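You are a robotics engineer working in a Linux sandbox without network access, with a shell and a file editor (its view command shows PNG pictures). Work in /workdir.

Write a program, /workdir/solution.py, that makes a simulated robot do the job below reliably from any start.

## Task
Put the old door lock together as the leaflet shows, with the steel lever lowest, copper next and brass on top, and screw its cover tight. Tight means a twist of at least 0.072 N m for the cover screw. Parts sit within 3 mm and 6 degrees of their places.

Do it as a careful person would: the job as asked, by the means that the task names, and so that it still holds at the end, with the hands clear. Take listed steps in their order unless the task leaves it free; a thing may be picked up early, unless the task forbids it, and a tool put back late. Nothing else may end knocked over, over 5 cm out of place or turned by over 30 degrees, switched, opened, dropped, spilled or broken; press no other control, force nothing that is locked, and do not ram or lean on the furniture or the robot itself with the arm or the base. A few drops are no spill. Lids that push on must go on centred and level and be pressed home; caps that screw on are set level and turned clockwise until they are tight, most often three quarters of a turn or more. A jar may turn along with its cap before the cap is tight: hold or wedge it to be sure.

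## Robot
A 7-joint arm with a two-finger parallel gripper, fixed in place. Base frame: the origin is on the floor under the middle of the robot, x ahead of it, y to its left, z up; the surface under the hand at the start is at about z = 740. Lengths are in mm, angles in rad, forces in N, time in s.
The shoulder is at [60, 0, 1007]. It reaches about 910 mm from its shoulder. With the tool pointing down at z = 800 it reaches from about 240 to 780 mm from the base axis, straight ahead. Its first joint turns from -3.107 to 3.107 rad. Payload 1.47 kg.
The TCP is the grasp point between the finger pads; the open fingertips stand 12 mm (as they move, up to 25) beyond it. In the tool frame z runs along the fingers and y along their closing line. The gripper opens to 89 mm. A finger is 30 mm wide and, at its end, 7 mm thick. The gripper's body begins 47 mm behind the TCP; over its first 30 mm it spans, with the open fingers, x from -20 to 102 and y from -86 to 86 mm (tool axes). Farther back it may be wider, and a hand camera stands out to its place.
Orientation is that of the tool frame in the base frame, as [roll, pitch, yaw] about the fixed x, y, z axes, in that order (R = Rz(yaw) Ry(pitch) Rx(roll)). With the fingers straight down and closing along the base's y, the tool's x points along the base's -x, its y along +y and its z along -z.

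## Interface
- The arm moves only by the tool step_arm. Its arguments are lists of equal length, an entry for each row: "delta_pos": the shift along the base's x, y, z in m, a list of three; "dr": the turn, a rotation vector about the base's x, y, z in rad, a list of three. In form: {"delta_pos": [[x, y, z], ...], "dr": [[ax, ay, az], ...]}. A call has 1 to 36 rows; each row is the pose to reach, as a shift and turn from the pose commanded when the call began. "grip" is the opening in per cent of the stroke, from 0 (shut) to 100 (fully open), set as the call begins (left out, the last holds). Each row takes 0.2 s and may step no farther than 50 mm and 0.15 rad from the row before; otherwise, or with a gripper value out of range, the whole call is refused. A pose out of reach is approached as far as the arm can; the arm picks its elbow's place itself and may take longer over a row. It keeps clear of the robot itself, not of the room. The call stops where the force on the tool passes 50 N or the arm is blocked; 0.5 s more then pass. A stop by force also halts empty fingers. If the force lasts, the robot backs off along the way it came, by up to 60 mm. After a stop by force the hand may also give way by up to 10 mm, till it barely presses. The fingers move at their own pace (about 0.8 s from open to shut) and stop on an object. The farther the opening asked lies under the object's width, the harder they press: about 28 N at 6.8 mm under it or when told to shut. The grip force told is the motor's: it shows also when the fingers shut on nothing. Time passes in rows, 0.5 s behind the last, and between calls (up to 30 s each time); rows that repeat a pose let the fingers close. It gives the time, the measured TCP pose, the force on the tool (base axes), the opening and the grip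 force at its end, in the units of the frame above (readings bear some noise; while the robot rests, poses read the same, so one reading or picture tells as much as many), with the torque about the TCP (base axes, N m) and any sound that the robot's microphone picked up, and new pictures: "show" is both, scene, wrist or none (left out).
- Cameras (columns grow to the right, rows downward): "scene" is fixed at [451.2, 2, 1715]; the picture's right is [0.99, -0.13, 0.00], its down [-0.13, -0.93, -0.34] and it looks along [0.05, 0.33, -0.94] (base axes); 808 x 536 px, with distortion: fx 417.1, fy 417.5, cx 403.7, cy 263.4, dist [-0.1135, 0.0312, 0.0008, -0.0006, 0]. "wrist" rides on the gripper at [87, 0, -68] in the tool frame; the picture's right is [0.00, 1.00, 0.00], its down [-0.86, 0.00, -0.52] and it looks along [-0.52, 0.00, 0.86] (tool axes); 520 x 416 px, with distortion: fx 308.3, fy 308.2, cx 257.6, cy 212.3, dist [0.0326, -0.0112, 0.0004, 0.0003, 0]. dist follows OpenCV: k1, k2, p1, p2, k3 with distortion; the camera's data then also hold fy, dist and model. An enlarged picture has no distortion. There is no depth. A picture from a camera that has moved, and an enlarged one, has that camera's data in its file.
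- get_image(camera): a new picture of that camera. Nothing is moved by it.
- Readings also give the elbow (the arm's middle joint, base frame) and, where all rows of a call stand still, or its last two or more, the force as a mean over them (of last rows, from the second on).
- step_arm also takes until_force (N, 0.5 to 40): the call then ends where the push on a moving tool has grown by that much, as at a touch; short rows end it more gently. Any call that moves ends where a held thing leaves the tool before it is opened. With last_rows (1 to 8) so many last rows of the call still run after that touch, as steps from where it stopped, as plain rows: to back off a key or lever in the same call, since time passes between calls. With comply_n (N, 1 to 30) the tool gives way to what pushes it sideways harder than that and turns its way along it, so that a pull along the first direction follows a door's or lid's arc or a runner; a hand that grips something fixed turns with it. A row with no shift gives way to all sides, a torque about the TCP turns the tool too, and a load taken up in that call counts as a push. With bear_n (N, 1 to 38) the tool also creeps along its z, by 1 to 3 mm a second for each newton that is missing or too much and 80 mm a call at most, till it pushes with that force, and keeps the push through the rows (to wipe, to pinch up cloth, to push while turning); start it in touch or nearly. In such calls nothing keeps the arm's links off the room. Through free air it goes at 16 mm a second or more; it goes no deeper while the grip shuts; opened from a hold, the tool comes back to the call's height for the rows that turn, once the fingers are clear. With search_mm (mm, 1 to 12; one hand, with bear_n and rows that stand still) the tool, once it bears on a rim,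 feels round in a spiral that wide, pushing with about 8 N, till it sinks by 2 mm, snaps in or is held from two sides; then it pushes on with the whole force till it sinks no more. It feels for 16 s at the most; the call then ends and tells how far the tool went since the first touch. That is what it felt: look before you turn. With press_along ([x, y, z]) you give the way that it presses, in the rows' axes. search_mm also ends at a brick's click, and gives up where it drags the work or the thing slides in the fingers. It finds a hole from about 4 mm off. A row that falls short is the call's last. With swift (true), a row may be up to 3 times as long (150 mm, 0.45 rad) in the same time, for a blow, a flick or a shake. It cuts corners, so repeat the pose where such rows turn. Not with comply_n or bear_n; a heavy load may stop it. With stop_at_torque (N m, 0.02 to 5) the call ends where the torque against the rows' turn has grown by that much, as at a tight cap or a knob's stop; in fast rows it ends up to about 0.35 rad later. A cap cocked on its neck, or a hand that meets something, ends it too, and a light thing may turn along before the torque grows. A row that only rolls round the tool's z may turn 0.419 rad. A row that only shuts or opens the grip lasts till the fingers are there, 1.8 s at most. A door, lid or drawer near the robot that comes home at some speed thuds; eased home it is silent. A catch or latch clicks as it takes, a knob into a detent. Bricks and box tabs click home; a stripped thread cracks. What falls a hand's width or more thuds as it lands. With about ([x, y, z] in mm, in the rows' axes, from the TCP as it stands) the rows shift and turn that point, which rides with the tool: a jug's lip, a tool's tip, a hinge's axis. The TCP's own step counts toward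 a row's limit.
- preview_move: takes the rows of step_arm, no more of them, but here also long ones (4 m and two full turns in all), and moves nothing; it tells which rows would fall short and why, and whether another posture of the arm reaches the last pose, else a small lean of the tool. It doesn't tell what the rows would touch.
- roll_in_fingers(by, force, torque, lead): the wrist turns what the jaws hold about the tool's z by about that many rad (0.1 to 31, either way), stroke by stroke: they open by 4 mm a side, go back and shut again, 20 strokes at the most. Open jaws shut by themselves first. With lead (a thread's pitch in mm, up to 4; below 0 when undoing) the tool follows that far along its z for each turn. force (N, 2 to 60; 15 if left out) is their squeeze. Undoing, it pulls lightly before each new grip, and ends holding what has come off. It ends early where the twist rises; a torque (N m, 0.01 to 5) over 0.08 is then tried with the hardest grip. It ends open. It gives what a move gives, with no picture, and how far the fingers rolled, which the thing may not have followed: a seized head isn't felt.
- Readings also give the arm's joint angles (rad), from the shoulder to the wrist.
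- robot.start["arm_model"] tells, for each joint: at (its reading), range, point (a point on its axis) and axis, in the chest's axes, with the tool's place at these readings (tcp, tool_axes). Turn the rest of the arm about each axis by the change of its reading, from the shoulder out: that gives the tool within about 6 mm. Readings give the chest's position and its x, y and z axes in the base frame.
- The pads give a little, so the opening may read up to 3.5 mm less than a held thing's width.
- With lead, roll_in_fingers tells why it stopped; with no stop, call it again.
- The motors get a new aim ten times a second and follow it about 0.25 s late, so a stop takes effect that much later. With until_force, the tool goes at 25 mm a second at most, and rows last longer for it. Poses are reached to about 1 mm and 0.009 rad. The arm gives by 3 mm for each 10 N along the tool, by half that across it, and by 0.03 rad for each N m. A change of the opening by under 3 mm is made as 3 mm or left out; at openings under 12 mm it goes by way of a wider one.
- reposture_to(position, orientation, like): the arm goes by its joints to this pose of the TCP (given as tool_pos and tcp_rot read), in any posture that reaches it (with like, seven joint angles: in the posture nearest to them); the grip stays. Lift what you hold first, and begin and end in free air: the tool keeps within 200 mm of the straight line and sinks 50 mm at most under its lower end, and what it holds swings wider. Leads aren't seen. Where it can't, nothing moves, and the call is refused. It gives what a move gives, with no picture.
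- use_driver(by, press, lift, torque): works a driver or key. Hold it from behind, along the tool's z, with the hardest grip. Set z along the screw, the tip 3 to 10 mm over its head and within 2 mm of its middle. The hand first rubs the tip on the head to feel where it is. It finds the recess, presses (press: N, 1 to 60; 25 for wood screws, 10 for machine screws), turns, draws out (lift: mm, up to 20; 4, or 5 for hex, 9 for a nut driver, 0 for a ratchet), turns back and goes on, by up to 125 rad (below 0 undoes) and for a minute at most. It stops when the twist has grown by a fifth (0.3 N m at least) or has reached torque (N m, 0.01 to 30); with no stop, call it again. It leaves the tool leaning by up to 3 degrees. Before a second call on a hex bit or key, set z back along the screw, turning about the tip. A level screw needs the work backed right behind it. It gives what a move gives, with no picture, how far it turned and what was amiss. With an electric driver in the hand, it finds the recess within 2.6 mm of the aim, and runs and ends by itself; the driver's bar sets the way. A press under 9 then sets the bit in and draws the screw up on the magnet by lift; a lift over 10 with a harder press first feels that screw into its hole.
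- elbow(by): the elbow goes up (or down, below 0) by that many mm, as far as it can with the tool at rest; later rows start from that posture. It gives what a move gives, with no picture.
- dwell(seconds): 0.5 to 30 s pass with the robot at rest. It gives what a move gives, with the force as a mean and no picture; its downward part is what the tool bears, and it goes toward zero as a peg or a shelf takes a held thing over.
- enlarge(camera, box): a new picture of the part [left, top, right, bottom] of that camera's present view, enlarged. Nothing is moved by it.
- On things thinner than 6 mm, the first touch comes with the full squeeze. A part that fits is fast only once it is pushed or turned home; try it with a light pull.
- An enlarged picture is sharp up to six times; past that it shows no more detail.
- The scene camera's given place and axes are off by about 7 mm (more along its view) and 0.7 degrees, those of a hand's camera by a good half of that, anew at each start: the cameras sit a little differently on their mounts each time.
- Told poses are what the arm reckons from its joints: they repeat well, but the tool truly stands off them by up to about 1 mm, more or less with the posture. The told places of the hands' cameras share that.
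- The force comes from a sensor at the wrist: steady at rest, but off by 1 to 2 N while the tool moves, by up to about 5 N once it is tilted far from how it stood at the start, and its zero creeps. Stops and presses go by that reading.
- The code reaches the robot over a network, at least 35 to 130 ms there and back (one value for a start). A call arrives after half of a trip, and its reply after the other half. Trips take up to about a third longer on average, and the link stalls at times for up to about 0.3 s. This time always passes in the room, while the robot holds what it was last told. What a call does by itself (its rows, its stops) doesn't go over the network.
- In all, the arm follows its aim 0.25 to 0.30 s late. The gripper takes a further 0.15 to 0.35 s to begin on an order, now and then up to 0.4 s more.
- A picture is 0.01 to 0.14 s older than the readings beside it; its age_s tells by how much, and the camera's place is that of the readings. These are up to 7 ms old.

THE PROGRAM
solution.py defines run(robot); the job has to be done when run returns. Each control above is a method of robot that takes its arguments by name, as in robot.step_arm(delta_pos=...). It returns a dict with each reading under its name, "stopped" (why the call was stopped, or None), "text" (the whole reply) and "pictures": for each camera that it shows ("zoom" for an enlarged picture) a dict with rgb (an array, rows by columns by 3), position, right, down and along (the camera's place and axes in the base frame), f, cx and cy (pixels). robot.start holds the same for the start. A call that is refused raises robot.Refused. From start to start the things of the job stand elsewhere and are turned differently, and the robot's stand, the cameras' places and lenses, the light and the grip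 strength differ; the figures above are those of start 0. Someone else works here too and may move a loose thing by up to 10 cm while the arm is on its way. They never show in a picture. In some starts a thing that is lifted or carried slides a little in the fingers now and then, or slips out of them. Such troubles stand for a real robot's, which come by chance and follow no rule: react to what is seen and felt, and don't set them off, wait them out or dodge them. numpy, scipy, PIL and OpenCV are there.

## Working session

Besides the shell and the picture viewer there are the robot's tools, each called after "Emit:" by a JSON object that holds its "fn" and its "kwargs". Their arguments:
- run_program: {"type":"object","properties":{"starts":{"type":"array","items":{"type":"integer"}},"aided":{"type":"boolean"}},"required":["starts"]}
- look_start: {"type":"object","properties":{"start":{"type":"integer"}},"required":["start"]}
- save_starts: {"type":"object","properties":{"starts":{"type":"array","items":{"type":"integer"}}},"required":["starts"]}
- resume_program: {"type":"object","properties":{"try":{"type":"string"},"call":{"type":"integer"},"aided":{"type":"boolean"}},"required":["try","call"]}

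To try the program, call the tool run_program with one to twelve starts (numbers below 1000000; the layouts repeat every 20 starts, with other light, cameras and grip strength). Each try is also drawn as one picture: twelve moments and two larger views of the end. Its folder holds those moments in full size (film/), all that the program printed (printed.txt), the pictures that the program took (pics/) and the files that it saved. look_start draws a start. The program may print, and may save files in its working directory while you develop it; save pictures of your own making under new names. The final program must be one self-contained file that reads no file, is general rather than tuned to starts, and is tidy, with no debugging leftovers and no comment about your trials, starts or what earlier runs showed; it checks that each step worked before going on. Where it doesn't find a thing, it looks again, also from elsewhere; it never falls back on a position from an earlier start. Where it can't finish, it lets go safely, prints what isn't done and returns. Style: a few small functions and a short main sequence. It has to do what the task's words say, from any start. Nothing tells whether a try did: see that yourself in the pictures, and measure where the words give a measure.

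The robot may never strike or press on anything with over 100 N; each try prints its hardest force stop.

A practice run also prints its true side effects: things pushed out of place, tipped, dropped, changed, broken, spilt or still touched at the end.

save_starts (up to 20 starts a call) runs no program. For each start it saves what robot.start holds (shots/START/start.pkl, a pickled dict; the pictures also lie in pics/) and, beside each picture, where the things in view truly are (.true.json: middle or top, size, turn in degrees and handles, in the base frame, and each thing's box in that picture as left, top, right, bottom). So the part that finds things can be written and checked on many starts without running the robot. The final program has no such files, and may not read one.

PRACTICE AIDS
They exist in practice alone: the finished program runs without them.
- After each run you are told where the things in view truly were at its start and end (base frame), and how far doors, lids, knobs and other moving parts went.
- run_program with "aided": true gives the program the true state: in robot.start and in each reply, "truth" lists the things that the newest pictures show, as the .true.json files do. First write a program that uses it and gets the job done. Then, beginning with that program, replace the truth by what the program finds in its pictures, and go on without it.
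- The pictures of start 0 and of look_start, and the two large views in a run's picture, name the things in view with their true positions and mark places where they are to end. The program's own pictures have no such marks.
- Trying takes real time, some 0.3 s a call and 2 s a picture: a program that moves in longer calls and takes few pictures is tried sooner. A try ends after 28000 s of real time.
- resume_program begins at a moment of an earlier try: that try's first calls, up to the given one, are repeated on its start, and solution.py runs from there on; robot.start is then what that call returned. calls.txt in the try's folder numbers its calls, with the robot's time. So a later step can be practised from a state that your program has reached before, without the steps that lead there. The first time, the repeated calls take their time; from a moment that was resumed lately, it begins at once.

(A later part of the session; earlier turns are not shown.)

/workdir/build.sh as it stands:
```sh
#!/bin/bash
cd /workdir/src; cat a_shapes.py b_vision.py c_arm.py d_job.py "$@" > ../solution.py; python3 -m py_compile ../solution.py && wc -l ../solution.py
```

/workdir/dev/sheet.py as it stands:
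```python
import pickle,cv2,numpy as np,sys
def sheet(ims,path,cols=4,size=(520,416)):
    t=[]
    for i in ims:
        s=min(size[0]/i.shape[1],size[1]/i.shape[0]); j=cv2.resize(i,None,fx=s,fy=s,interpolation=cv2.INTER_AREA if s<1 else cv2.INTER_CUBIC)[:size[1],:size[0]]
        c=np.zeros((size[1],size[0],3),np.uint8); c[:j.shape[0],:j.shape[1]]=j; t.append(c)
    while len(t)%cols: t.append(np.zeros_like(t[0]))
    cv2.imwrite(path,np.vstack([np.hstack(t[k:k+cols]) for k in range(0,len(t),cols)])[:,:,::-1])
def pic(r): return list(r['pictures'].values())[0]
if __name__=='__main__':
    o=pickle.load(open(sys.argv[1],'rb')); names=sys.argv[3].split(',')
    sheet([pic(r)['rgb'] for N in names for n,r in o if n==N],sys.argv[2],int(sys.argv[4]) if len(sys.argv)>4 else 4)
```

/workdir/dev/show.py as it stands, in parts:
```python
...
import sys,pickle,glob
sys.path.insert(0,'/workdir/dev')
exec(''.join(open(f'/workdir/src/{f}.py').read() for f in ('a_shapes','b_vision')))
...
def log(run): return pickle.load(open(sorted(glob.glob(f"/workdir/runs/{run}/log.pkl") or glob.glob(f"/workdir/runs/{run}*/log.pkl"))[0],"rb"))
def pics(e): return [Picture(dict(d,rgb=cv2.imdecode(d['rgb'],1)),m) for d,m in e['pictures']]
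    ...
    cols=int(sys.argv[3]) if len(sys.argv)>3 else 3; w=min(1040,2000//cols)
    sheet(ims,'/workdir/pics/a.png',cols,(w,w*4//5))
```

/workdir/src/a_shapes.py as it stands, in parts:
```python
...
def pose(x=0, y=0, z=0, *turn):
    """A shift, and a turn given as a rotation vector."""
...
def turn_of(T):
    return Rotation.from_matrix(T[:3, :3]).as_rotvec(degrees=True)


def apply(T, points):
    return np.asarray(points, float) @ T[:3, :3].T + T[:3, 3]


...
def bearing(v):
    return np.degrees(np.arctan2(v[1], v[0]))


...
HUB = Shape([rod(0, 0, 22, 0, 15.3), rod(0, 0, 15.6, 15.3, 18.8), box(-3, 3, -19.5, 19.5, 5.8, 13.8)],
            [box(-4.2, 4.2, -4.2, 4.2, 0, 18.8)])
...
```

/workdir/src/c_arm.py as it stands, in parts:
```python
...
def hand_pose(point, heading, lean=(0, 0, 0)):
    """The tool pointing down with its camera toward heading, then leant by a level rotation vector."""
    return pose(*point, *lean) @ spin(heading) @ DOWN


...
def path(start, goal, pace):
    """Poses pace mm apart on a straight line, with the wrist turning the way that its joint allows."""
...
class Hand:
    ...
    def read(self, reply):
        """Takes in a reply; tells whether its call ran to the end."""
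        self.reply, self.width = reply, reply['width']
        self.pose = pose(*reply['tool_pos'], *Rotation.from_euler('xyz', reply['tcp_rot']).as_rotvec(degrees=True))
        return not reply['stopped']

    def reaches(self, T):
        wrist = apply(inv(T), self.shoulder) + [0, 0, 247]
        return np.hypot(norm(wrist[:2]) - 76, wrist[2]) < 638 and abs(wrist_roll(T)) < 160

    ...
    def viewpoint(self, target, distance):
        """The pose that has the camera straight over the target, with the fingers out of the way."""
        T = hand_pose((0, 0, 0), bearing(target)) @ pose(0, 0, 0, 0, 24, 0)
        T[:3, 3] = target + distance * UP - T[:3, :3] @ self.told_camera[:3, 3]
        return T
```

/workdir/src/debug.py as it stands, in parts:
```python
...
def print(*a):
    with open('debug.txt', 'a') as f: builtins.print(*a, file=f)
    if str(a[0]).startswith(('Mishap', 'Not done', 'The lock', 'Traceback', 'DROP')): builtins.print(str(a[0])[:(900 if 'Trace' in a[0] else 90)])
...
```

```bash
cd /workdir; for r in runs/020_start*; do echo "== $r"; grep -h -E "DROP|inspected|Not done" $r/debug.txt | sed -e 's/array//g' -e 's/  */ /g' | cut -c1-190 | awk '!s[substr($0,1,34)]++' ; done
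```

```text
== runs/020_start0
DROP hub share 0.13 at [ 84. 122. 34.]
Not done: the hub could not be handled
DROP latch bolt share 0.16 at [-182. 214. 52.]
 inspected latch bolt (([467.4, 685.7, 748.5]), 'z axis', ([ 0., -0., 1.]), -76, 'log', 1100) [([468.0, 685.0, 747.0], -76.0, 'tilt', 0, [740.0, 755.0])]
 inspected latch bolt (([480. , 690.2, 748.1]), 'z axis', ([ 0., -0., 1.]), -80, 'log', 1151) [([480.0, 690.0, 747.0], -80.0, 'tilt', 0, [740.0, 755.0])]
 inspected latch bolt (([491.1, 693.7, 748.5]), 'z axis', ([ 0., -0., 1.]), -85, 'log', 1202) [([491.0, 693.0, 747.0], -85.0, 'tilt', 0, [740.0, 755.0])]
 inspected latch bolt (([502.7, 696.7, 747.8]), 'z axis', ([ 0., -0., 1.]), -89, 'log', 1253) [([503.0, 696.0, 747.0], -89.0, 'tilt', 0, [740.0, 755.0])]
DROP steel lever share 0.51 at [-110. -46. 30.]
 inspected steel lever (([305.4, 431.5, 752.4]), 'z axis', ([-0.17, 0.19, 0.97]), -49, 'log', 1336) [([305.0, 432.0, 752.0], -49.0, 'tilt', 15, [740.0, 764.0])]
DROP copper lever share 0.19 at [-193. -18. 34.]
 inspected copper lever (([277.6, 502. , 756.2]), 'z axis', ([-0.14, 0.13, 0.98]), -45, 'log', 1406) [([278.0, 502.0, 755.0], -45.0, 'tilt', 11, [746.0, 764.0])]
DROP brass lever share 0.72 at [-73. -55. 28.]
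 inspected brass lever (([337.1, 390.9, 779. ]), 'z axis', ([-0.01, -0.01, 1. ]), -45, 'log', 1482) [([337.0, 391.0, 778.0], -45.0, 'tilt', 0, [777.0, 780.0])]
 inspected brass lever (([337.3, 390.6, 778.8]), 'z axis', ([-0.01, -0.01, 1. ]), -44, 'log', 1539) [([337.0, 391.0, 778.0], -44.0, 'tilt', 0, [777.0, 780.0])]
 inspected brass lever (([339. , 391.4, 779.1]), 'z axis', ([-0.01, -0.01, 1. ]), -52, 'log', 1596) [([339.0, 392.0, 778.0], -52.0, 'tilt', 0, [777.0, 780.0])]
 inspected brass lever (([338.3, 389.2, 779.2]), 'z axis', ([-0.01, -0.01, 1. ]), -44, 'log', 1653) [([338.0, 389.0, 778.0], -44.0, 'tilt', 0, [777.0, 780.0])]
 inspected brass lever (([339.1, 388.8, 779.1]), 'z axis', ([-0.01, -0.01, 1. ]), -52, 'log', 1710) [([339.0, 389.0, 778.0], -52.0, 'tilt', 0, [777.0, 780.0])]
 inspected brass lever (([339.8, 387.5, 779. ]), 'z axis', ([-0.01, -0.01, 1. ]), -45, 'log', 1767) [([340.0, 388.0, 778.0], -45.0, 'tilt', 0, [777.0, 780.0])]
 inspected brass lever (([340.1, 386.8, 778.8]), 'z axis', ([-0.01, -0.01, 1. ]), -43, 'log', 1824) [([340.0, 387.0, 778.0], -43.0, 'tilt', 0, [777.0, 780.0])]
Not done: the brass lever could not be handled
DROP cover share 0.50 at [136. -59. 43.]
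 inspected cover (([490.4, 237.5, 767. ]), 'z axis', ([ 0.16, -0.19, 0.97]), -50, 'log', 1882) [([491.0, 237.0, 767.0], -50.0, 'tilt', 15, [740.0, 794.0])]
DROP screwdriver share 0.14 at [ -20. -132. 44.]
 inspected screwdriver (([317.3, 297.3, 752.3]), 'z axis', ([-0.03, 0.03, 1. ]), -44, 'log', 1952) [([317.0, 297.0, 755.0], 137.0, 'tilt', 0, [740.0, 771.0])]
== runs/020_start11
DROP hub share 0.23 at [182. 93. 34.]
 inspected hub (([621.8, 314.2, 750.8]), 'z axis', ([-0., 0., 1.]), 129, 'log', 182) [([622.0, 316.0, 750.0], -51.0, 'tilt', 0, [740.0, 759.0])]
DROP dead bolt share 0.61 at [-120. 17. 33.]
 inspected dead bolt (([376.7, 468.4, 773.7]), 'z axis', ([-0.42, -0.21, 0.88]), -48, 'log', 375) [([382.0, 472.0, 761.0], -49.0, 'tilt', 152, [739.0, 784.0])]
 inspected dead bolt (([377.4, 468.5, 771.9]), 'z axis', ([-0.42, -0.24, 0.87]), -50, 'log', 618) [([383.0, 472.0, 759.0], -50.0, 'tilt', 151, [739.0, 780.0])]
 inspected dead bolt (([377.6, 468.6, 772. ]), 'z axis', ([-0.44, -0.24, 0.86]), -50, 'log', 861) [([383.0, 473.0, 759.0], -50.0, 'tilt', 150, [739.0, 780.0])]
 inspected dead bolt (([377.7, 468.4, 774. ]), 'z axis', ([-0.48, -0.23, 0.85]), -50, 'log', 1035) [([384.0, 473.0, 760.0], -51.0, 'tilt', 150, [739.0, 780.0])]
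 inspected dead bolt (([378. , 468.5, 770.6]), 'z axis', ([-0.45, -0.23, 0.86]), -51, 'log', 1209) [([384.0, 473.0, 760.0], -51.0, 'tilt', 149, [739.0, 780.0])]
Not done: the dead bolt could not be handled
DROP latch bolt share 0.71 at [-81. 73. 42.]
 inspected latch bolt None [([452.0, 591.0, 750.0], -9.0, 'tilt', 91, [738.0, 762.0])]
Not done: the latch bolt could not be handled
DROP steel lever share 0.28 at [-165. -60. 33.]
 inspected steel lever (([266.1, 454.6, 752.5]), 'z axis', ([ 0.18, -0.18, 0.97]), -38, 'log', 2239) [([266.0, 456.0, 752.0], -38.0, 'tilt', 15, [740.0, 764.0])]
DROP copper lever share 0.93 at [-27. -17. 27.]
 inspected copper lever (([397.6, 384.6, 767.1]), 'z axis', ([0.04, 0.08, 1. ]), -48, 'log', 2309) [([398.0, 386.0, 765.0], -48.0, 'tilt', 0, [764.0, 767.0])]
 inspected copper lever (([397.5, 384.7, 766.7]), 'z axis', ([0.02, 0.06, 1. ]), -48, 'log', 2360) [([398.0, 386.0, 765.0], -48.0, 'tilt', 0, [764.0, 767.0])]
 inspected copper lever (([397.7, 384.7, 766.9]), 'z axis', ([-0.02, 0.01, 1. ]), -48, 'log', 2462) [([398.0, 386.0, 765.0], -48.0, 'tilt', 0, [764.0, 767.0])]
 inspected copper lever (([397.3, 384.4, 766.1]), 'z axis', ([-0.03, -0.02, 1. ]), -48, 'log', 2615) [([398.0, 386.0, 765.0], -48.0, 'tilt', 0, [764.0, 767.0])]
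Not done: the copper lever could not be handled
DROP brass lever share 0.46 at [-122. -81. 30.]
 inspected brass lever (([290.6, 405.2, 742. ]), 'z axis', ([-0., 0., 1.]), -106, 'log', 2673) [([291.0, 407.0, 741.0], -106.0, 'tilt', 0, [740.0, 743.0])]
 inspected brass lever (([291.1, 405.3, 742.2]), 'z axis', ([-0., 0., 1.]), -106, 'log', 2724) [([291.0, 407.0, 741.0], -106.0, 'tilt', 0, [740.0, 743.0])]
 inspected brass lever (([294.2, 406.8, 741.7]), 'z axis', ([0., 0., 1.]), -115, 'log', 2775) [([295.0, 409.0, 741.0], -115.0, 'tilt', 0, [740.0, 743.0])]
 inspected brass lever (([293.8, 407.1, 742. ]), 'z axis', ([-0., 0., 1.]), -117, 'log', 2826) [([294.0, 409.0, 741.0], -117.0, 'tilt', 0, [740.0, 743.0])]
 inspected brass lever (([292.5, 406.4, 742.1]), 'z axis', ([-0., 0., 1.]), -123, 'log', 2877) [([293.0, 408.0, 741.0], -123.0, 'tilt', 0, [740.0, 743.0])]
 inspected brass lever (([292.6, 406.3, 742.4]), 'z axis', ([-0., 0., 1.]), -123, 'log', 2928) [([293.0, 408.0, 741.0], -123.0, 'tilt', 0, [740.0, 743.0])]
 inspected brass lever (([292.7, 406.4, 742.2]), 'z axis', ([-0., 0., 1.]), -123, 'log', 2979) [([293.0, 408.0, 741.0], -123.0, 'tilt', 0, [740.0, 743.0])]
Not done: the brass lever could not be handled
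DROP cover share 0.16 at [239. -81. 42.]
 inspected cover (([540.1, 150.6, 748.3]), 'z axis', ([-0., 0., 1.]), -45, 'log', 3037) [([540.0, 152.0, 748.0], -45.0, 'tilt', 0, [740.0, 756.0])]
DROP screwdriver share 0.33 at [ -45. -168. 55.]
 inspected screwdriver (([273.1, 290.5, 752.4]), 'z axis', ([-0.03, 0.03, 1. ]), -42, 'log', 3107) [([273.0, 292.0, 755.0], 138.0, 'tilt', 0, [740.0, 771.0])]
== runs/020_start17
DROP hub share 0.66 at [86. 74. 34.]
 inspected hub (([542.7, 367.7, 768.5]), 'z axis', ([-0.01, -0. , 1. ]), 74, 'log', 176) [([542.0, 368.0, 768.0], 75.0, 'tilt', 0, [758.0, 777.0])]
DROP dead bolt share 0.51 at [-163. 27. 33.]
 inspected dead bolt (([351.9, 533.4, 754.1]), 'z axis', ([-0.12, 0.04, 0.99]), -46, 'log', 363) [([351.0, 534.0, 748.0], -46.0, 'tilt', 179, [739.0, 756.0])]
 inspected dead bolt (([282.6, 599.1, 753.8]), 'z axis', ([-0.12, -0. , 0.99]), -32, 'log', 456) [([281.0, 600.0, 748.0], -31.0, 'tilt', 179, [739.0, 756.0])]
 inspected dead bolt (([348.9, 512.4, 748.1]), 'z axis', ([ 0., -0., 1.]), -87, 'log', 530) [([348.0, 513.0, 748.0], -86.0, 'tilt', 0, [740.0, 755.0])]
 inspected latch bolt (([405.8, 679.8, 747.3]), 'z axis', ([ 0., -0., 1.]), -73, 'log', 595) [([405.0, 680.0, 747.0], -72.0, 'tilt', 0, [740.0, 755.0])]
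 inspected latch bolt (([413.6, 682.3, 747.1]), 'z axis', ([ 0., -0., 1.]), -73, 'log', 646) [([412.0, 683.0, 747.0], -73.0, 'tilt', 0, [740.0, 755.0])]
 inspected latch bolt (([422.3, 685.5, 747.1]), 'z axis', ([-0., -0., 1.]), -75, 'log', 697) [([421.0, 686.0, 747.0], -74.0, 'tilt', 0, [740.0, 755.0])]
DROP latch bolt share 0.24 at [-173. 190. 33.]
Not done: the latch bolt could not be handled
DROP brass lever share 0.49 at [-128. -76. 30.]
 inspected brass lever (([281.3, 411.2, 741.9]), 'z axis', ([-0., 0., 1.]), -69, 'log', 1200) [([280.0, 412.0, 741.0], -69.0, 'tilt', 0, [740.0, 743.0])]
 inspected brass lever (([281.1, 411.5, 742.6]), 'z axis', ([ 0., -0., 1.]), -69, 'log', 1254) [([280.0, 412.0, 741.0], -69.0, 'tilt', 0, [740.0, 743.0])]
 inspected brass lever (([281.2, 411.4, 742. ]), 'z axis', ([-0., 0., 1.]), -69, 'log', 1362) [([280.0, 412.0, 741.0], -69.0, 'tilt', 0, [740.0, 743.0])]
DROP cover share 0.33 at [157. -58. 43.]
 inspected cover (([498.1, 226.6, 758.3]), 'z axis', ([ 0.08, -0.11, 0.99]), -51, 'log', 1514) [([498.0, 227.0, 758.0], -51.0, 'tilt', 8, [740.0, 776.0])]
== runs/020_start19
DROP hub share 0.55 at [ 59. 108. 34.]
 inspected hub (([545.1, 412.8, 750.1]), 'z axis', ([0., 0., 1.]), 120, 'log', 173) [([546.0, 414.0, 750.0], -61.0, 'tilt', 0, [740.0, 759.0])]
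DROP dead bolt share 0.11 at [-254. 53. 33.]
 inspected dead bolt (([285. , 590.1, 747.6]), 'z axis', ([0., 0., 1.]), -43, 'log', 243) [([285.0, 592.0, 748.0], -43.0, 'tilt', 0, [740.0, 755.0])]
DROP latch bolt share 0.70 at [-83. 119. 32.]
 inspected latch bolt (([455.6, 524.3, 747.4]), 'z axis', ([ 0., -0., 1.]), -40, 'log', 313) [([456.0, 525.0, 747.0], -40.0, 'tilt', 0, [740.0, 755.0])]
DROP steel lever share 0.79 at [-55. -31. 27.]
 inspected steel lever (([367.1, 387.7, 776.1]), 'z axis', ([ 0.03, -0.31, 0.95]), -53, 'log', 386) [([367.0, 389.0, 775.0], -53.0, 'tilt', 19, [761.0, 790.0])]
 inspected steel lever (([367. , 387.5, 775.5]), 'z axis', ([ 0.04, -0.31, 0.95]), -53, 'log', 437) [([367.0, 389.0, 775.0], -53.0, 'tilt', 19, [761.0, 790.0])]
 inspected steel lever (([367.3, 387.5, 775.7]), 'z axis', ([ 0.04, -0.31, 0.95]), -53, 'log', 488) [([367.0, 389.0, 775.0], -53.0, 'tilt', 19, [761.0, 790.0])]
 inspected steel lever (([367.9, 386. , 775.2]), 'z axis', ([ 0.03, -0.3 , 0.95]), -53, 'log', 539) [([368.0, 388.0, 775.0], -53.0, 'tilt', 18, [761.0, 789.0])]
 inspected steel lever (([368. , 385.2, 774.7]), 'z axis', ([ 0.06, -0.28, 0.96]), -52, 'log', 590) [([368.0, 387.0, 775.0], -52.0, 'tilt', 18, [761.0, 789.0])]
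 inspected steel lever (([368.1, 384.8, 775. ]), 'z axis', ([ 0.05, -0.29, 0.96]), -52, 'log', 644) [([368.0, 386.0, 775.0], -52.0, 'tilt', 18, [761.0, 788.0])]
 inspected steel lever (([368.3, 384.8, 775.2]), 'z axis', ([ 0.04, -0.3 , 0.95]), -52, 'log', 695) [([368.0, 386.0, 775.0], -52.0, 'tilt', 18, [761.0, 788.0])]
Not done: the steel lever could not be handled
DROP copper lever share 0.57 at [-110. -18. 30.]
 inspected copper lever (([330.1, 446.3, 761. ]), 'z axis', ([-0.34, 0.29, 0.89]), -24, 'log', 771) [([330.0, 448.0, 760.0], -24.0, 'tilt', 27, [740.0, 780.0])]
Not done: the brass lever could not be handled
 inspected cover (([474.6, 268.4, 773.8]), 'z axis', ([ 0.24, -0.26, 0.93]), -48, 'log', 1775) [([475.0, 269.0, 774.0], -49.0, 'tilt', 21, [740.0, 808.0])]
DROP screwdriver share 0.41 at [ -37. -107. 64.]
 inspected screwdriver (([321.8, 324.8, 752.8]), 'z axis', ([-0.03, 0.04, 1. ]), -50, 'log', 1849) [([321.0, 326.0, 755.0], 131.0, 'tilt', 0, [740.0, 771.0])]
== runs/020_start3
DROP hub share 0.17 at [ 91. 123. 35.]
 inspected hub (([579.7, 400.9, 750.8]), 'z axis', ([-0., -0., 1.]), 119, 'log', 218) [([579.0, 401.0, 750.0], -61.0, 'tilt', 0, [740.0, 759.0])]
DROP latch bolt share 0.71 at [-53. 139. 42.]
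 inspected latch bolt None [([489.0, 529.0, 750.0], -62.0, 'tilt', 90, [738.0, 762.0])]
Not done: the latch bolt could not be handled
DROP steel lever share 0.10 at [-220. -74. 35.]
 inspected steel lever (([216.6, 478.1, 757. ]), 'z axis', ([0., 0., 1.]), -54, 'log', 1046) [([215.0, 479.0, 755.0], -54.0, 'tilt', 0, [754.0, 757.0])]
DROP copper lever share 0.87 at [-30. -18. 27.]
 inspected copper lever (([394.8, 386.4, 778.5]), 'z axis', ([-0. , 0.01, 1. ]), -45, 'log', 1116) [([393.0, 387.0, 778.0], -45.0, 'tilt', 1, [775.0, 780.0])]
DROP brass lever share 0.77 at [-49. -44. 28.]
 inspected brass lever (([364.2, 383.7, 778.7]), 'z axis', ([0.39, 0.06, 0.92]), -48, 'log', 1436) [([363.0, 384.0, 778.0], -48.0, 'tilt', 24, [762.0, 793.0])]
 inspected brass lever (([364.5, 383.5, 778.6]), 'z axis', ([0.4 , 0.07, 0.91]), -48, 'log', 1901) [([363.0, 384.0, 778.0], -48.0, 'tilt', 25, [762.0, 793.0])]
Not done: the brass lever could not be handled
DROP cover share 0.82 at [ 52. -17. 43.]
 inspected cover (([452.8, 330.1, 790.6]), 'z axis', ([0.01, 0.03, 1. ]), -44, 'log', 2256) [([452.0, 330.0, 790.0], -44.0, 'tilt', 2, [779.0, 801.0])]
DROP screwdriver share 0.69 at [ -21. -100. 84.]
 inspected screwdriver (([306.5, 301.9, 754.3]), 'z axis', ([-0.01, 0.04, 1. ]), -72, 'log', 2413) [([309.0, 303.0, 752.0], 104.0, 'tilt', 101, [726.0, 779.0])]
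DROP rose share 0.68 at [130. 65. 51.]
 inspected rose (([570. , 383.8, 748. ]), 'z axis', ([0., 0., 1.]), -105, 'log', 2528) [([569.0, 383.0, 744.0], 90.0, 'tilt', 180, [740.0, 749.0])]
== runs/020_start8
 inspected dead bolt (([319.1, 531.2, 750.2]), 'z axis', ([-0., 0., 1.]), -39, 'log', 205) [([318.0, 530.0, 748.0], -39.0, 'tilt', 0, [740.0, 755.0])]
 inspected dead bolt (([318.9, 531.3, 750.2]), 'z axis', ([0., 0., 1.]), -39, 'log', 256) [([318.0, 530.0, 748.0], -39.0, 'tilt', 0, [740.0, 755.0])]
 inspected dead bolt (([311.6, 521.3, 750.3]), 'z axis', ([-0., 0., 1.]), -46, 'log', 358) [([311.0, 520.0, 748.0], -46.0, 'tilt', 0, [740.0, 755.0])]
 inspected dead bolt (([311.1, 520.1, 750.3]), 'z axis', ([-0., 0., 1.]), -48, 'log', 409) [([310.0, 519.0, 748.0], -48.0, 'tilt', 0, [740.0, 755.0])]
 inspected dead bolt (([312.5, 523.7, 750.1]), 'z axis', ([-0., 0., 1.]), -49, 'log', 460) [([312.0, 522.0, 748.0], -49.0, 'tilt', 0, [740.0, 755.0])]
 inspected dead bolt (([371.6, 577.5, 750.1]), 'z axis', ([-0., 0., 1.]), -91, 'log', 519) [([371.0, 576.0, 748.0], -92.0, 'tilt', 0, [740.0, 755.0])]
DROP latch bolt share 0.25 at [-204. 156. 32.]
 inspected latch bolt (([385.5, 623.6, 750. ]), 'z axis', ([-0., 0., 1.]), -14, 'log', 589) [([385.0, 622.0, 747.0], -14.0, 'tilt', 0, [740.0, 755.0])]
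DROP steel lever share 0.53 at [-104. -44. 29.]
 inspected steel lever (([309.5, 431.6, 753.9]), 'z axis', ([-0.19, 0.19, 0.96]), -46, 'log', 659) [([308.0, 432.0, 752.0], -46.0, 'tilt', 15, [740.0, 764.0])]
DROP copper lever share 0.76 at [-55. -18. 26.]
 inspected copper lever (([377.7, 405.6, 778.9]), 'z axis', ([-0.01, 0.02, 1. ]), -45, 'log', 729) [([376.0, 405.0, 777.0], -46.0, 'tilt', 1, [775.0, 779.0])]
 inspected copper lever (([377.8, 405.6, 779.3]), 'z axis', ([-0.02, 0.02, 1. ]), -45, 'log', 831) [([376.0, 405.0, 777.0], -46.0, 'tilt', 1, [775.0, 779.0])]
Not done: the copper lever could not be handled
DROP brass lever share 0.82 at [-48. -44. 27.]
 inspected brass lever (([363.4, 383.9, 779.3]), 'z axis', ([-0.04, -0.02, 1. ]), -45, 'log', 1093) [([363.0, 384.0, 779.0], -45.0, 'tilt', 4, [777.0, 782.0])]
 inspected cover (([529.4, 150.1, 749.2]), 'z axis', ([-0., 0., 1.]), -52, 'log', 1163) [([528.0, 150.0, 748.0], -52.0, 'tilt', 0, [740.0, 756.0])]
DROP cover share 0.87 at [ 51. -20. 42.]
 inspected cover (([450.9, 329. , 789.4]), 'z axis', ([0.01, 0.03, 1. ]), -46, 'log', 1219) [([450.0, 329.0, 790.0], -47.0, 'tilt', 2, [779.0, 801.0])]
DROP screwdriver share 0.59 at [ -48. -114. 78.]
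 inspected screwdriver (([247.5, 312.4, 752.8]), 'z axis', ([0. , 0.05, 1. ]), -94, 'log', 1289) [([245.0, 313.0, 756.0], 88.0, 'tilt', 43, [730.0, 781.0])]
Not done: the rose could not be handled
```

```bash
cd /workdir; sed -n '1895,1990p' runs/020_start8/debug.txt | grep -v -E '^      \[|guess|    match' | cut -c1-220
```

```text
  inspected screwdriver (array([247.5, 312.4, 752.8]), 'z axis', array([0.  , 0.05, 1.  ]), -94, 'log', 1289) [([245.0, 313.0, 756.0], 88.0, 'tilt', 43, [730.0, 781.0])]
   plan (148, 0, -13) lean [ 0. 60. -0.] roll 40 play 9 clash [0, 0, 0]
   lowered 0.40 [0.96 0.19] t 1746.5 F [-0.7, 1.1, 1.6] M [-0.3, -0.05, -0.11] w 41.1
   shut 33.7
   held [-0.38  0.19  0.22] [ 0.09 -0.79 -0.18] t 1750.6 F [-0.9, 1.0, 0.6] M [-0.31, -0.07, -0.15] w 33.7
Mishap with the screwdriver: the arm fell short
== put screwdriver 1759.1
   held [-0.29  0.4  -0.24] [-0.06 -0.32  0.04] t 1764.0 F [-0.3, 1.0, 0.6] M [-0.29, -0.15, 0.01] w 33.7
   lowered -0.96 [-0.96 -0.02] t 1777.6 F [-0.5, 1.0, 1.7] M [-0.29, -0.14, 0.0] w 33.7
== pick screwdriver 1781.3
   plan (148, 0, -13) lean [ 0. 60. -0.] roll 80 play 9 clash [0, 0, 0]
   lowered -0.21 [-0.21  0.5 ] t 1793.9 F [-0.5, 0.9, 1.4] M [-0.24, -0.14, -0.01] w 38.8
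   shut 33.7
   held [0.11 1.32 0.15] [ 0.12 -0.35 -0.29] t 1797.9 F [-0.4, 1.2, 0.8] M [-0.32, -0.16, 0.01] w 33.7
== put screwdriver 1806.7
   held [-0.38 -0.16  0.21] [-0.02 -0.85  0.04] t 1813.5 F [-0.5, 1.0, 0.7] M [-0.3, -0.17, -0.02] w 33.7
   lowered 0.02 [ 0.32 -0.27] t 1828.0 F [-0.7, 1.1, 2.0] M [-0.29, -0.17, -0.01] w 33.7
   check
== pick rose 1831.5
   plan (0, 6, -1) lean [-0. -0.  0.] roll -14 play 9 clash [0, 0, 0]
Mishap with the rose: the arm fell short
== pick rose 1845.3
   plan (0, 6, -1) lean [-0. -0.  0.] roll -14 play 9 clash [0, 0, 0]
Mishap with the rose: the arm fell short
== pick rose 1852.3
   plan (0, 6, -1) lean [-0. -0.  0.] roll -14 play 9 clash [0, 0, 0]
Mishap with the rose: the arm fell short
== pick rose 1859.3
   plan (0, 6, -1) lean [-0. -0.  0.] roll -14 play 9 clash [0, 0, 0]
Mishap with the rose: the arm fell short
== pick rose 1866.6
   plan (0, 6, -1) lean [-0. -0.  0.] roll -14 play 9 clash [0, 0, 0]
Mishap with the rose: the arm fell short
== pick rose 1874.2
   plan (0, 6, -1) lean [-0. -0.  0.] roll -14 play 9 clash [0, 0, 0]
Mishap with the rose: the arm fell short
== pick rose 1881.4
   plan (0, 6, -1) lean [-0. -0.  0.] roll -14 play 9 clash [0, 0, 0]
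Mishap with the rose: the arm fell short
== pick rose 1888.1
   plan (0, 6, -1) lean [-0. -0.  0.] roll -14 play 9 clash [0, 0, 0]
Mishap with the rose: the arm fell short
Not done: the rose could not be handled
The lock is put together; its screw held 1.00 N m.
```

View /workdir/runs/020_start8/film.png

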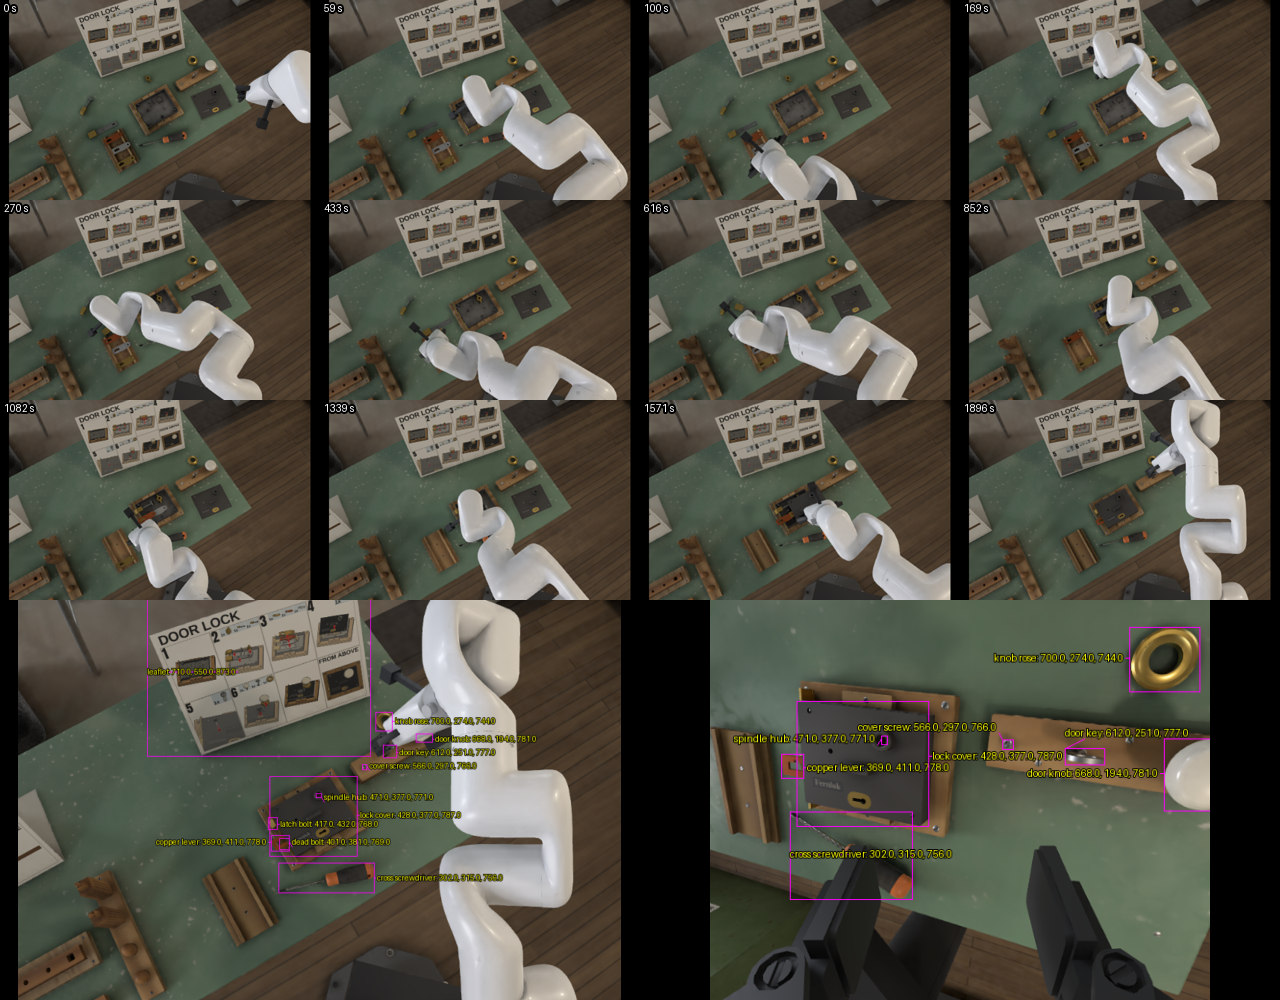

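```bash
cd /workdir; cp -r src old/src_020; cat > src/exp3.py <<'E'


def run(robot):
    hand = Hand(robot)
    np.set_printoptions(precision=2, suppress=True, linewidth=200)
    out = open('preview.txt', 'w')
    first = 0
    for spot in (300, 250), (428, 379), (350, 560), (405, 680):
        T = hand.viewpoint(np.array([*spot, 760.]) * [0.9, 0.9, 1], 260)
        hand.read(robot.reposture_to(position=T[:3, 3].tolist(), like=[0.8, -0.3, 0, 2, 0, 1, 0], orientation=Rotation.from_matrix(T[:3, :3]).as_euler('xyz').tolist()))
        for roll in range(-150, 151, 30):
            row = []
            for pitch in -60, -30, 30, 60, 75:
                G = hand_pose((*spot, 760), bearing(spot) + roll) @ pose(0, 0, 0, 0, pitch, 0)
                rows = path(hand.pose, G, 30)
                rows = rows[::-1][::len(rows) // 30 + 1][::-1]
                r = robot.preview_move(delta_pos=[((T - hand.pose)[:3, 3] / 1000).tolist() for T in rows], dr=[np.radians(turn_of(T @ inv(hand.pose))).tolist() for T in rows])
                print(spot, roll, pitch, hand.reaches(G), {k: v for k, v in r.items() if k != 'pictures'} if first < 3 else r['text'], file=out)
                first += 1
E
./build.sh exp3.py
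```

```text
1091 ../solution.py
```

Emit:
{"fn": "run_program", "kwargs": {"starts": [0], "aided": true}}

```text
start 0: the program ran to its end; ended at 30 s after 224 calls; force stops 0; side effects: none; picture: runs/021_start0/film.png
truly, at the start (base frame, mm): latch bolt middle [450.0, 659.0, 747.0], turned -43.0 degrees; dead bolt middle [300.0, 596.0, 748.0], turned -42.0 degrees; spindle hub middle [585.0, 406.0, 750.0], turned -23.0 degrees; steel lever middle [219.0, 481.0, 755.0], turned -45.0 degrees; copper lever middle [258.0, 520.0, 755.0], turned -45.0 degrees; brass lever middle [179.0, 441.0, 755.0], turned -45.0 degrees; lock cover middle [526.0, 131.0, 748.0], turned -48.0 degrees; knob rose middle [656.0, 323.0, 744.0], turned -17.0 degrees; door knob middle [668.0, 194.0, 781.0], turned -45.0 degrees; door key middle [612.0, 251.0, 777.0], turned -45.0 degrees; cover screw middle [566.0, 297.0, 766.0], turned -45.0 degrees; cross screwdriver middle [319.0, 300.0, 755.0], turned 136.0 degrees
truly, at the end (base frame, mm): latch bolt middle [450.0, 659.0, 747.0], turned -43.0 degrees; dead bolt middle [300.0, 596.0, 748.0], turned -42.0 degrees; spindle hub middle [585.0, 406.0, 750.0], turned -23.0 degrees; steel lever middle [219.0, 481.0, 755.0], turned -45.0 degrees; copper lever middle [258.0, 520.0, 755.0], turned -45.0 degrees; brass lever middle [179.0, 441.0, 755.0], turned -45.0 degrees; lock cover middle [526.0, 131.0, 748.0], turned -48.0 degrees; knob rose middle [656.0, 323.0, 744.0], turned -17.0 degrees; door knob middle [668.0, 194.0, 781.0], turned -45.0 degrees; door key middle [612.0, 251.0, 777.0], turned -45.0 degrees; end post middle [113.0, 714.0, 820.0], turned -45.0 degrees; cross screwdriver middle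 [319.0, 300.0, 755.0], turned 136.0 degrees; leaflet middle [715.0, 508.0, 873.0], turned -38.0 degrees
```

```bash
cd /workdir; head -c 2500 runs/021_start0/preview.txt; echo; echo; sed -n '4,60p' runs/021_start0/preview.txt | cut -c1-260; wc runs/021_start0/preview.txt
```

```text
(300, 250) -150 -60 True {'stopped': None, 'text': 'would fall short: row 7, 8, 9, 10, 11, 12, 13, 14, 15 (row 7: joint 2, 4 at its end (1 is at the shoulder); short by 3.0 mm and 0.052 rad; another posture of the arm reaches the last pose)', 'would fall short': 'row 7, 8, 9, 10, 11, 12, 13, 14, 15 (row 7: joint 2, 4 at its end (1 is at the shoulder); short by 3.0 mm and 0.052 rad; another posture of the arm reaches the last pose)', 'truth': [{'name': 'latch bolt', 'centre': [450.0, 659.0, 747.0], 'size': [84.0, 22.0, 14.0], 'yaw': -43.0, 'tilt': 0, 'foot_top_z': [740.0, 755.0]}, {'name': 'dead bolt', 'centre': [300.0, 596.0, 748.0], 'size': [131.0, 26.0, 15.0], 'yaw': -42.0, 'tilt': 0, 'foot_top_z': [740.0, 755.0]}, {'name': 'spindle hub', 'centre': [585.0, 406.0, 750.0], 'size': [22.0, 39.0, 19.0], 'yaw': -23.0, 'tilt': 0, 'foot_top_z': [740.0, 759.0]}, {'name': 'steel lever', 'centre': [219.0, 481.0, 755.0], 'size': [79.0, 26.0, 3.0], 'yaw': -45.0, 'tilt': 0, 'foot_top_z': [754.0, 757.0]}, {'name': 'copper lever', 'centre': [258.0, 520.0, 755.0], 'size': [79.0, 27.0, 3.0], 'yaw': -45.0, 'tilt': 0, 'foot_top_z': [754.0, 757.0]}, {'name': 'brass lever', 'centre': [179.0, 441.0, 755.0], 'size': [79.0, 28.0, 3.0], 'yaw': -45.0, 'tilt': 0, 'foot_top_z': [754.0, 757.0]}, {'name': 'lock cover', 'centre': [526.0, 131.0, 748.0], 'size': [150.0, 116.0, 16.0], 'yaw': -48.0, 'tilt': 0, 'foot_top_z': [740.0, 756.0]}, {'name': 'knob rose', 'centre': [656.0, 323.0, 744.0], 'size': [46.0, 46.0, 9.0], 'yaw':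 -17.0, 'tilt': 0, 'foot_top_z': [740.0, 749.0]}, {'name': 'door knob', 'centre': [668.0, 194.0, 781.0], 'size': [50.0, 50.0, 74.0], 'yaw': -45.0, 'tilt': 0, 'foot_top_z': [744.0, 818.0]}, {'name': 'door key', 'centre': [612.0, 251.0, 777.0], 'size': [28.0, 6.0, 67.0], 'yaw': -45.0, 'tilt': 0, 'foot_top_z': [744.0, 811.0]}, {'name': 'cover screw', 'centre': [566.0, 297.0, 766.0], 'size': [9.0, 9.0, 20.0], 'yaw': -45.0, 'tilt': 0, 'foot_top_z': [756.0, 776.0]}, {'name': 'cross screwdriver', 'centre': [319.0, 300.0, 755.0], 'size': [204.0, 34.0, 31.0], 'yaw': 136.0, 'tilt': 0, 'foot_top_z': [740.0, 771.0], 'handles': [[360.0, 261.0, 755.0]]}]}
(300, 250) -150 -30 True {'stopped': None, 'text': 'every row is in reach', 'every row is in reach': '', 'truth': [{'name': 'latch bolt', 'centre': [450.0, 659.0, 747.0], 'size': [84.0, 22.0, 14.0], 'yaw': -43.0, 'tilt': 0, 'foot_top_z': [740.0, 755.0]}, {'name': 'dead bolt', 'centre': [300.0, 596.0, 748.0], 'size': [131.0, 26.0,

(300, 250) -150 60 True every row is in reach
(300, 250) -150 75 True every row is in reach
(300, 250) -120 -60 True every row is in reach
(300, 250) -120 -30 True every row is in reach
(300, 250) -120 30 True every row is in reach
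(300, 250) -120 60 True every row is in reach
(300, 250) -120 75 True every row is in reach
(300, 250) -90 -60 True every row is in reach
(300, 250) -90 -30 True every row is in reach
(300, 250) -90 30 True every row is in reach
(300, 250) -90 60 True every row is in reach
(300, 250) -90 75 True every row is in reach
(300, 250) -60 -60 True every row is in reach
(300, 250) -60 -30 True every row is in reach
(300, 250) -60 30 True every row is in reach
(300, 250) -60 60 True every row is in reach
(300, 250) -60 75 True every row is in reach
(300, 250) -30 -60 True every row is in reach
(300, 250) -30 -30 True every row is in reach
(300, 250) -30 30 True every row is in reach
(300, 250) -30 60 True every row is in reach
(300, 250) -30 75 True would fall short: row 4, 12 (row 4: joint 4 at its end (1 is at the shoulder); short by 7.0 mm and 0.035 rad; another posture of the arm reaches the last pose)
(300, 250) 0 -60 True every row is in reach
(300, 250) 0 -30 True every row is in reach
(300, 250) 0 30 True every row is in reach
(300, 250) 0 60 True would fall short: row 2, 3, 4, 5, 6, 7 (row 2: joint 4 at its end (1 is at the shoulder); short by 15.0 mm and 0.052 rad; another posture of the arm reaches the last pose)
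(300, 250) 0 75 True would fall short: row 2, 3, 4, 5, 6, 7, 8 (row 2: joint 4 at its end (1 is at the shoulder); short by 20.0 mm and 0.105 rad; another posture of the arm reaches the last pose)
(300, 250) 30 -60 True every row is in reach
(300, 250) 30 -30 True every row is in reach
(300, 250) 30 30 True every row is in reach
(300, 250) 30 60 True would fall short: row 3, 4, 5, 6, 7, 8, 9, 10 (row 3: joint 2, 4 at its end (1 is at the shoulder); short by 7.0 mm and 0.035 rad; another posture of the arm reaches the last pose)
(300, 250) 30 75 True would fall short: row 3, 4, 5, 6, 7, 8, 9, 10, 11, 12, 13 (row 3: joint 2, 4 at its end (1 is at the shoulder); short by 12.0 mm and 0.07 rad; another posture of the arm reaches the last pose)
(300, 250) 60 -60 True every row is in reach
(300, 250) 60 -30 True every row is in reach
(300, 250) 60 30 True every row is in reach
(300, 250) 60 60 True every row is in reach
(300, 250) 60 75 True every row is in reach
(300, 250) 90 -60 True every row is in reach
(300, 250) 90 -30 True every row is in reach
(300, 250) 90 30 True every row is in reach
(300, 250) 90 60 True every row is in reach
(300, 250) 90 75 True every row is in reach
(300, 250) 120 -60 True every row is in reach
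(300, 250) 120 -30 True every row is in reach
(300, 250) 120 30 True every row is in reach
(300, 250) 120 60 True every row is in reach
(300, 250) 120 75 True every row is in reach
(300, 250) 150 -60 True every row is in reach
(300, 250) 150 -30 True every row is in reach
(300, 250) 150 30 True every row is in reach
(300, 250) 150 60 True every row is in reach
(300, 250) 150 75 True every row is in reach
(428, 379) -150 -60 True every row is in reach
(428, 379) -150 -30 True every row is in reach
(428, 379) -150 30 True every row is in reach
(428, 379) -150 60 False would fall short: row 16, 17 (row 16: the arm is stretched; short by 7.0 mm and 0.087 rad; no clear posture reaches the last pose from here; it does with the tool turned by [0.489, -0.157, 0.0] rad about the base axes)
(428, 379) -150 75 False would fall short: row 15, 16, 17, 18 (row 15: the arm is stretched; short by 6.0 mm and 0.07 rad; no clear posture reaches the last pose from here)
  220  5031 26016 runs/021_start0/preview.txt
```

```bash
cd /workdir; sed -n '4,$p' runs/021_start0/preview.txt | grep -v "True every row" | grep -v "False would" | cut -c1-200; grep -c "False would" runs/021_start0/preview.txt
```

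```text
(300, 250) -30 75 True would fall short: row 4, 12 (row 4: joint 4 at its end (1 is at the shoulder); short by 7.0 mm and 0.035 rad; another posture of the arm reaches the last pose)
(300, 250) 0 60 True would fall short: row 2, 3, 4, 5, 6, 7 (row 2: joint 4 at its end (1 is at the shoulder); short by 15.0 mm and 0.052 rad; another posture of the arm reaches the last pose)
(300, 250) 0 75 True would fall short: row 2, 3, 4, 5, 6, 7, 8 (row 2: joint 4 at its end (1 is at the shoulder); short by 20.0 mm and 0.105 rad; another posture of the arm reaches the last pose)
(300, 250) 30 60 True would fall short: row 3, 4, 5, 6, 7, 8, 9, 10 (row 3: joint 2, 4 at its end (1 is at the shoulder); short by 7.0 mm and 0.035 rad; another posture of the arm reaches the last pos
(300, 250) 30 75 True would fall short: row 3, 4, 5, 6, 7, 8, 9, 10, 11, 12, 13 (row 3: joint 2, 4 at its end (1 is at the shoulder); short by 12.0 mm and 0.07 rad; another posture of the arm reaches 
(350, 560) -90 75 False every row is in reach
(405, 680) -60 30 False every row is in reach
(405, 680) -60 75 False every row is in reach
(405, 680) 120 -30 False every row is in reach
58
```

```bash
cd /workdir; grep -n -A40 "DROP hub" runs/020_start0/debug.txt | cut -c1-160 | head -70; python3 - <<'E'
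import sys
sys.path.insert(0,'/workdir/dev')
from show import *
ims=[]
def raw(p,label):
    gain=min(3,230/np.percentile(p.rgb,99)); im=cv2.resize(np.clip(p.rgb*gain,0,255).astype(np.uint8),None,fx=2,fy=2,interpolation=cv2.INTER_CUBIC); cv2.putText(im,label,(8,34),0,1.1,(255,255,0),2); return im
L=log('020_start3')
for p in pics(L[2528]): ims.append(raw(p,'rose flipped'))
del L
L=log('020_start0')
seen=set()
for n,e in enumerate(L[:700]):
    if e['shape']=='HUB' and n>100:
        m=apply(e['R'],HUB.middle)
        if abs(m[0]-575)<40 and abs(m[1]-405)<40:
            k=e['pictures'][0][0]['rgb'].tobytes()[-200:]
            if k not in seen and len(seen)<6:
                seen.add(k); ims.append(raw(pics(e)[0],f'hub {n} {e["fit"]:.2f}'))
sheet(ims,'/workdir/pics/a.png',4,(500,400))
E
```

```text
241:DROP hub share 0.13 at [ 84. 122.  34.]
242-Mishap with the hub: released
243-  over [ 84. 122.] 260
244-    guess HUB [(0.34, -14, -26), (0.33, -14, -28), (0.32, -14, -26), (0.32, -14, -26)]
245-    guess HUB [(0.35, -14, -26), (0.34, -14, -26), (0.33, -14, -26), (0.33, -14, -26)]
246-    guess HUB [(0.32, -44, -83), (0.32, -12, -24), (0.31, -44, -83), (0.31, -12, -24)]
247-    guess HUB [(0.32, -42, -77), (0.3, -42, -77), (0.3, -42, -77), (0.29, -12, -24)]
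248-    guess HUB [(0.4, -14, -30), (0.38, -52, -91), (0.36, -52, -91), (0.35, -14, -30)]
249-    guess HUB [(0.38, -14, -30), (0.38, -52, -89), (0.35, -52, -91), (0.35, -12, -28)]
250-    guess HUB [(0.37, -54, -89), (0.34, -14, -34), (0.34, -54, -91), (0.32, -22, -24)]
251-    guess HUB [(0.36, -54, -89), (0.36, -52, -91), (0.33, -12, -32), (0.31, -52, -93)]
252-    guess HUB [(0.35, -20, -26), (0.34, -52, -91), (0.34, -6, -28), (0.33, -20, -22)]
253-    guess HUB [(0.36, -20, -26), (0.36, -6, -28), (0.34, -20, -22), (0.34, -52, -93)]
254-      [143] HUB fit 0.28 at [71. 93.  7.] moved [ 0.37 -1.49  1.48] [-3.23  1.07 -2.77] 0.2s
255-      [144] HUB fit 0.29 at [70. 92.  5.] moved [ 0.25  2.88 -1.41] [-3.14 -1.31  2.52] 0.2s
256-      [145] HUB fit 0.29 at [70. 92.  4.] moved [ 0.04 -0.   -0.14] [-0.42  0.04  0.13] 0.1s
257-    match hub 0.29 [542. 394. 765.] [-0.2  -0.22  0.96]
258-      [146] HUB fit 0.28 at [71. 93.  8.] moved [ 0.39 -1.47  1.69] [ 3.14 -1.01 -2.78] 0.2s
259-      [147] HUB fit 0.28 at [70. 92.  5.] moved [ 0.29  2.89 -1.16] [3.56 1.23 2.53] 0.2s
260-      [148] HUB fit 0.29 at [70. 92.  5.] moved [ 0.07  0.02 -0.  ] [ 0.48 -0.13  0.32] 0.1s
261-    match hub 0.29 [542. 394. 766.] [-0.19 -0.23  0.95]
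262-      [149] HUB fit 0.26 at [35. 36. 11.] moved [0.98 3.79 4.65] [-1.24  1.31 -1.06] 0.3s
263-      [150] HUB fit 0.18 at [35. 34.  6.] moved [5.68 4.9  0.25] [-0.64  1.04  1.28] 0.2s
264-      [151] HUB fit 0.27 at [35. 36. 11.] moved [0.08 0.33 0.71] [-0.04  0.24 -0.08] 0.1s
265-    match hub 0.25 [478. 379. 772.] [ 0.33 -0.08  0.94]
266-      [152] HUB fit 0.24 at [34. 35.  8.] moved [0.01 1.42 2.16] [ 0.41 -1.8   0.58] 0.2s
267-      [153] HUB fit 0.18 at [35. 33.  6.] moved [6.34 2.23 0.33] [-0.04  0.48  0.31] 0.2s
268-      [154] HUB fit 0.26 at [35. 35.  9.] moved [ 0.55 -0.09  1.28] [ 0.65 -0.23 -0.21] 0.1s
269-    match hub 0.24 [477. 379. 770.] [ 0.33 -0.09  0.94]
270-      [155] HUB fit 0.27 at [34. 36. 13.] moved [0.37 1.13 2.36] [-1.01 -2.73  1.44] 0.2s
271-      [156] HUB fit 0.17 at [33. 33. 12.] moved [8.76 2.65 1.53] [ 1.24 -0.7  -1.2 ] 0.2s
272-      [157] HUB fit 0.27 at [35. 36. 13.] moved [0.12 0.1  0.27] [-0.3  -0.5   0.09] 0.1s
273-    match hub 0.26 [477. 380. 774.] [ 0.49 -0.14  0.86]
274-      [158] HUB fit 0.19 at [67. 89.  7.] moved [-0.94 -7.42 -0.26] [1.32 0.99 0.49] 0.2s
275-      [159] HUB fit 0.19 at [74. 90.  7.] moved [14.08 -4.87 -0.2 ] [-1.07 -1.39 -4.07] 0.2s
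276-      [160] HUB fit 0.21 at [74. 90.  7.] moved [ 0.15  0.01 -0.04] [-0.16 -0.54 -0.24] 0.1s
277-    match hub 0.21 [543. 390. 768.] [-0.42  0.26  0.87]
278-  over [ 20 150] 260
279-    guess HUB [(0.37, 50, -57), (0.36, 50, -57), (0.3, 50, -54), (0.3, 50, -54)]
280-    guess HUB [(0.36, 48, -52), (0.35, 48, -52), (0.3, 48, -52), (0.3, 48, -52)]
281-    guess HUB [(0.35, 44, -48), (0.34, 44, -48), (0.29, 44, -50), (0.29, 44, -48)]
```

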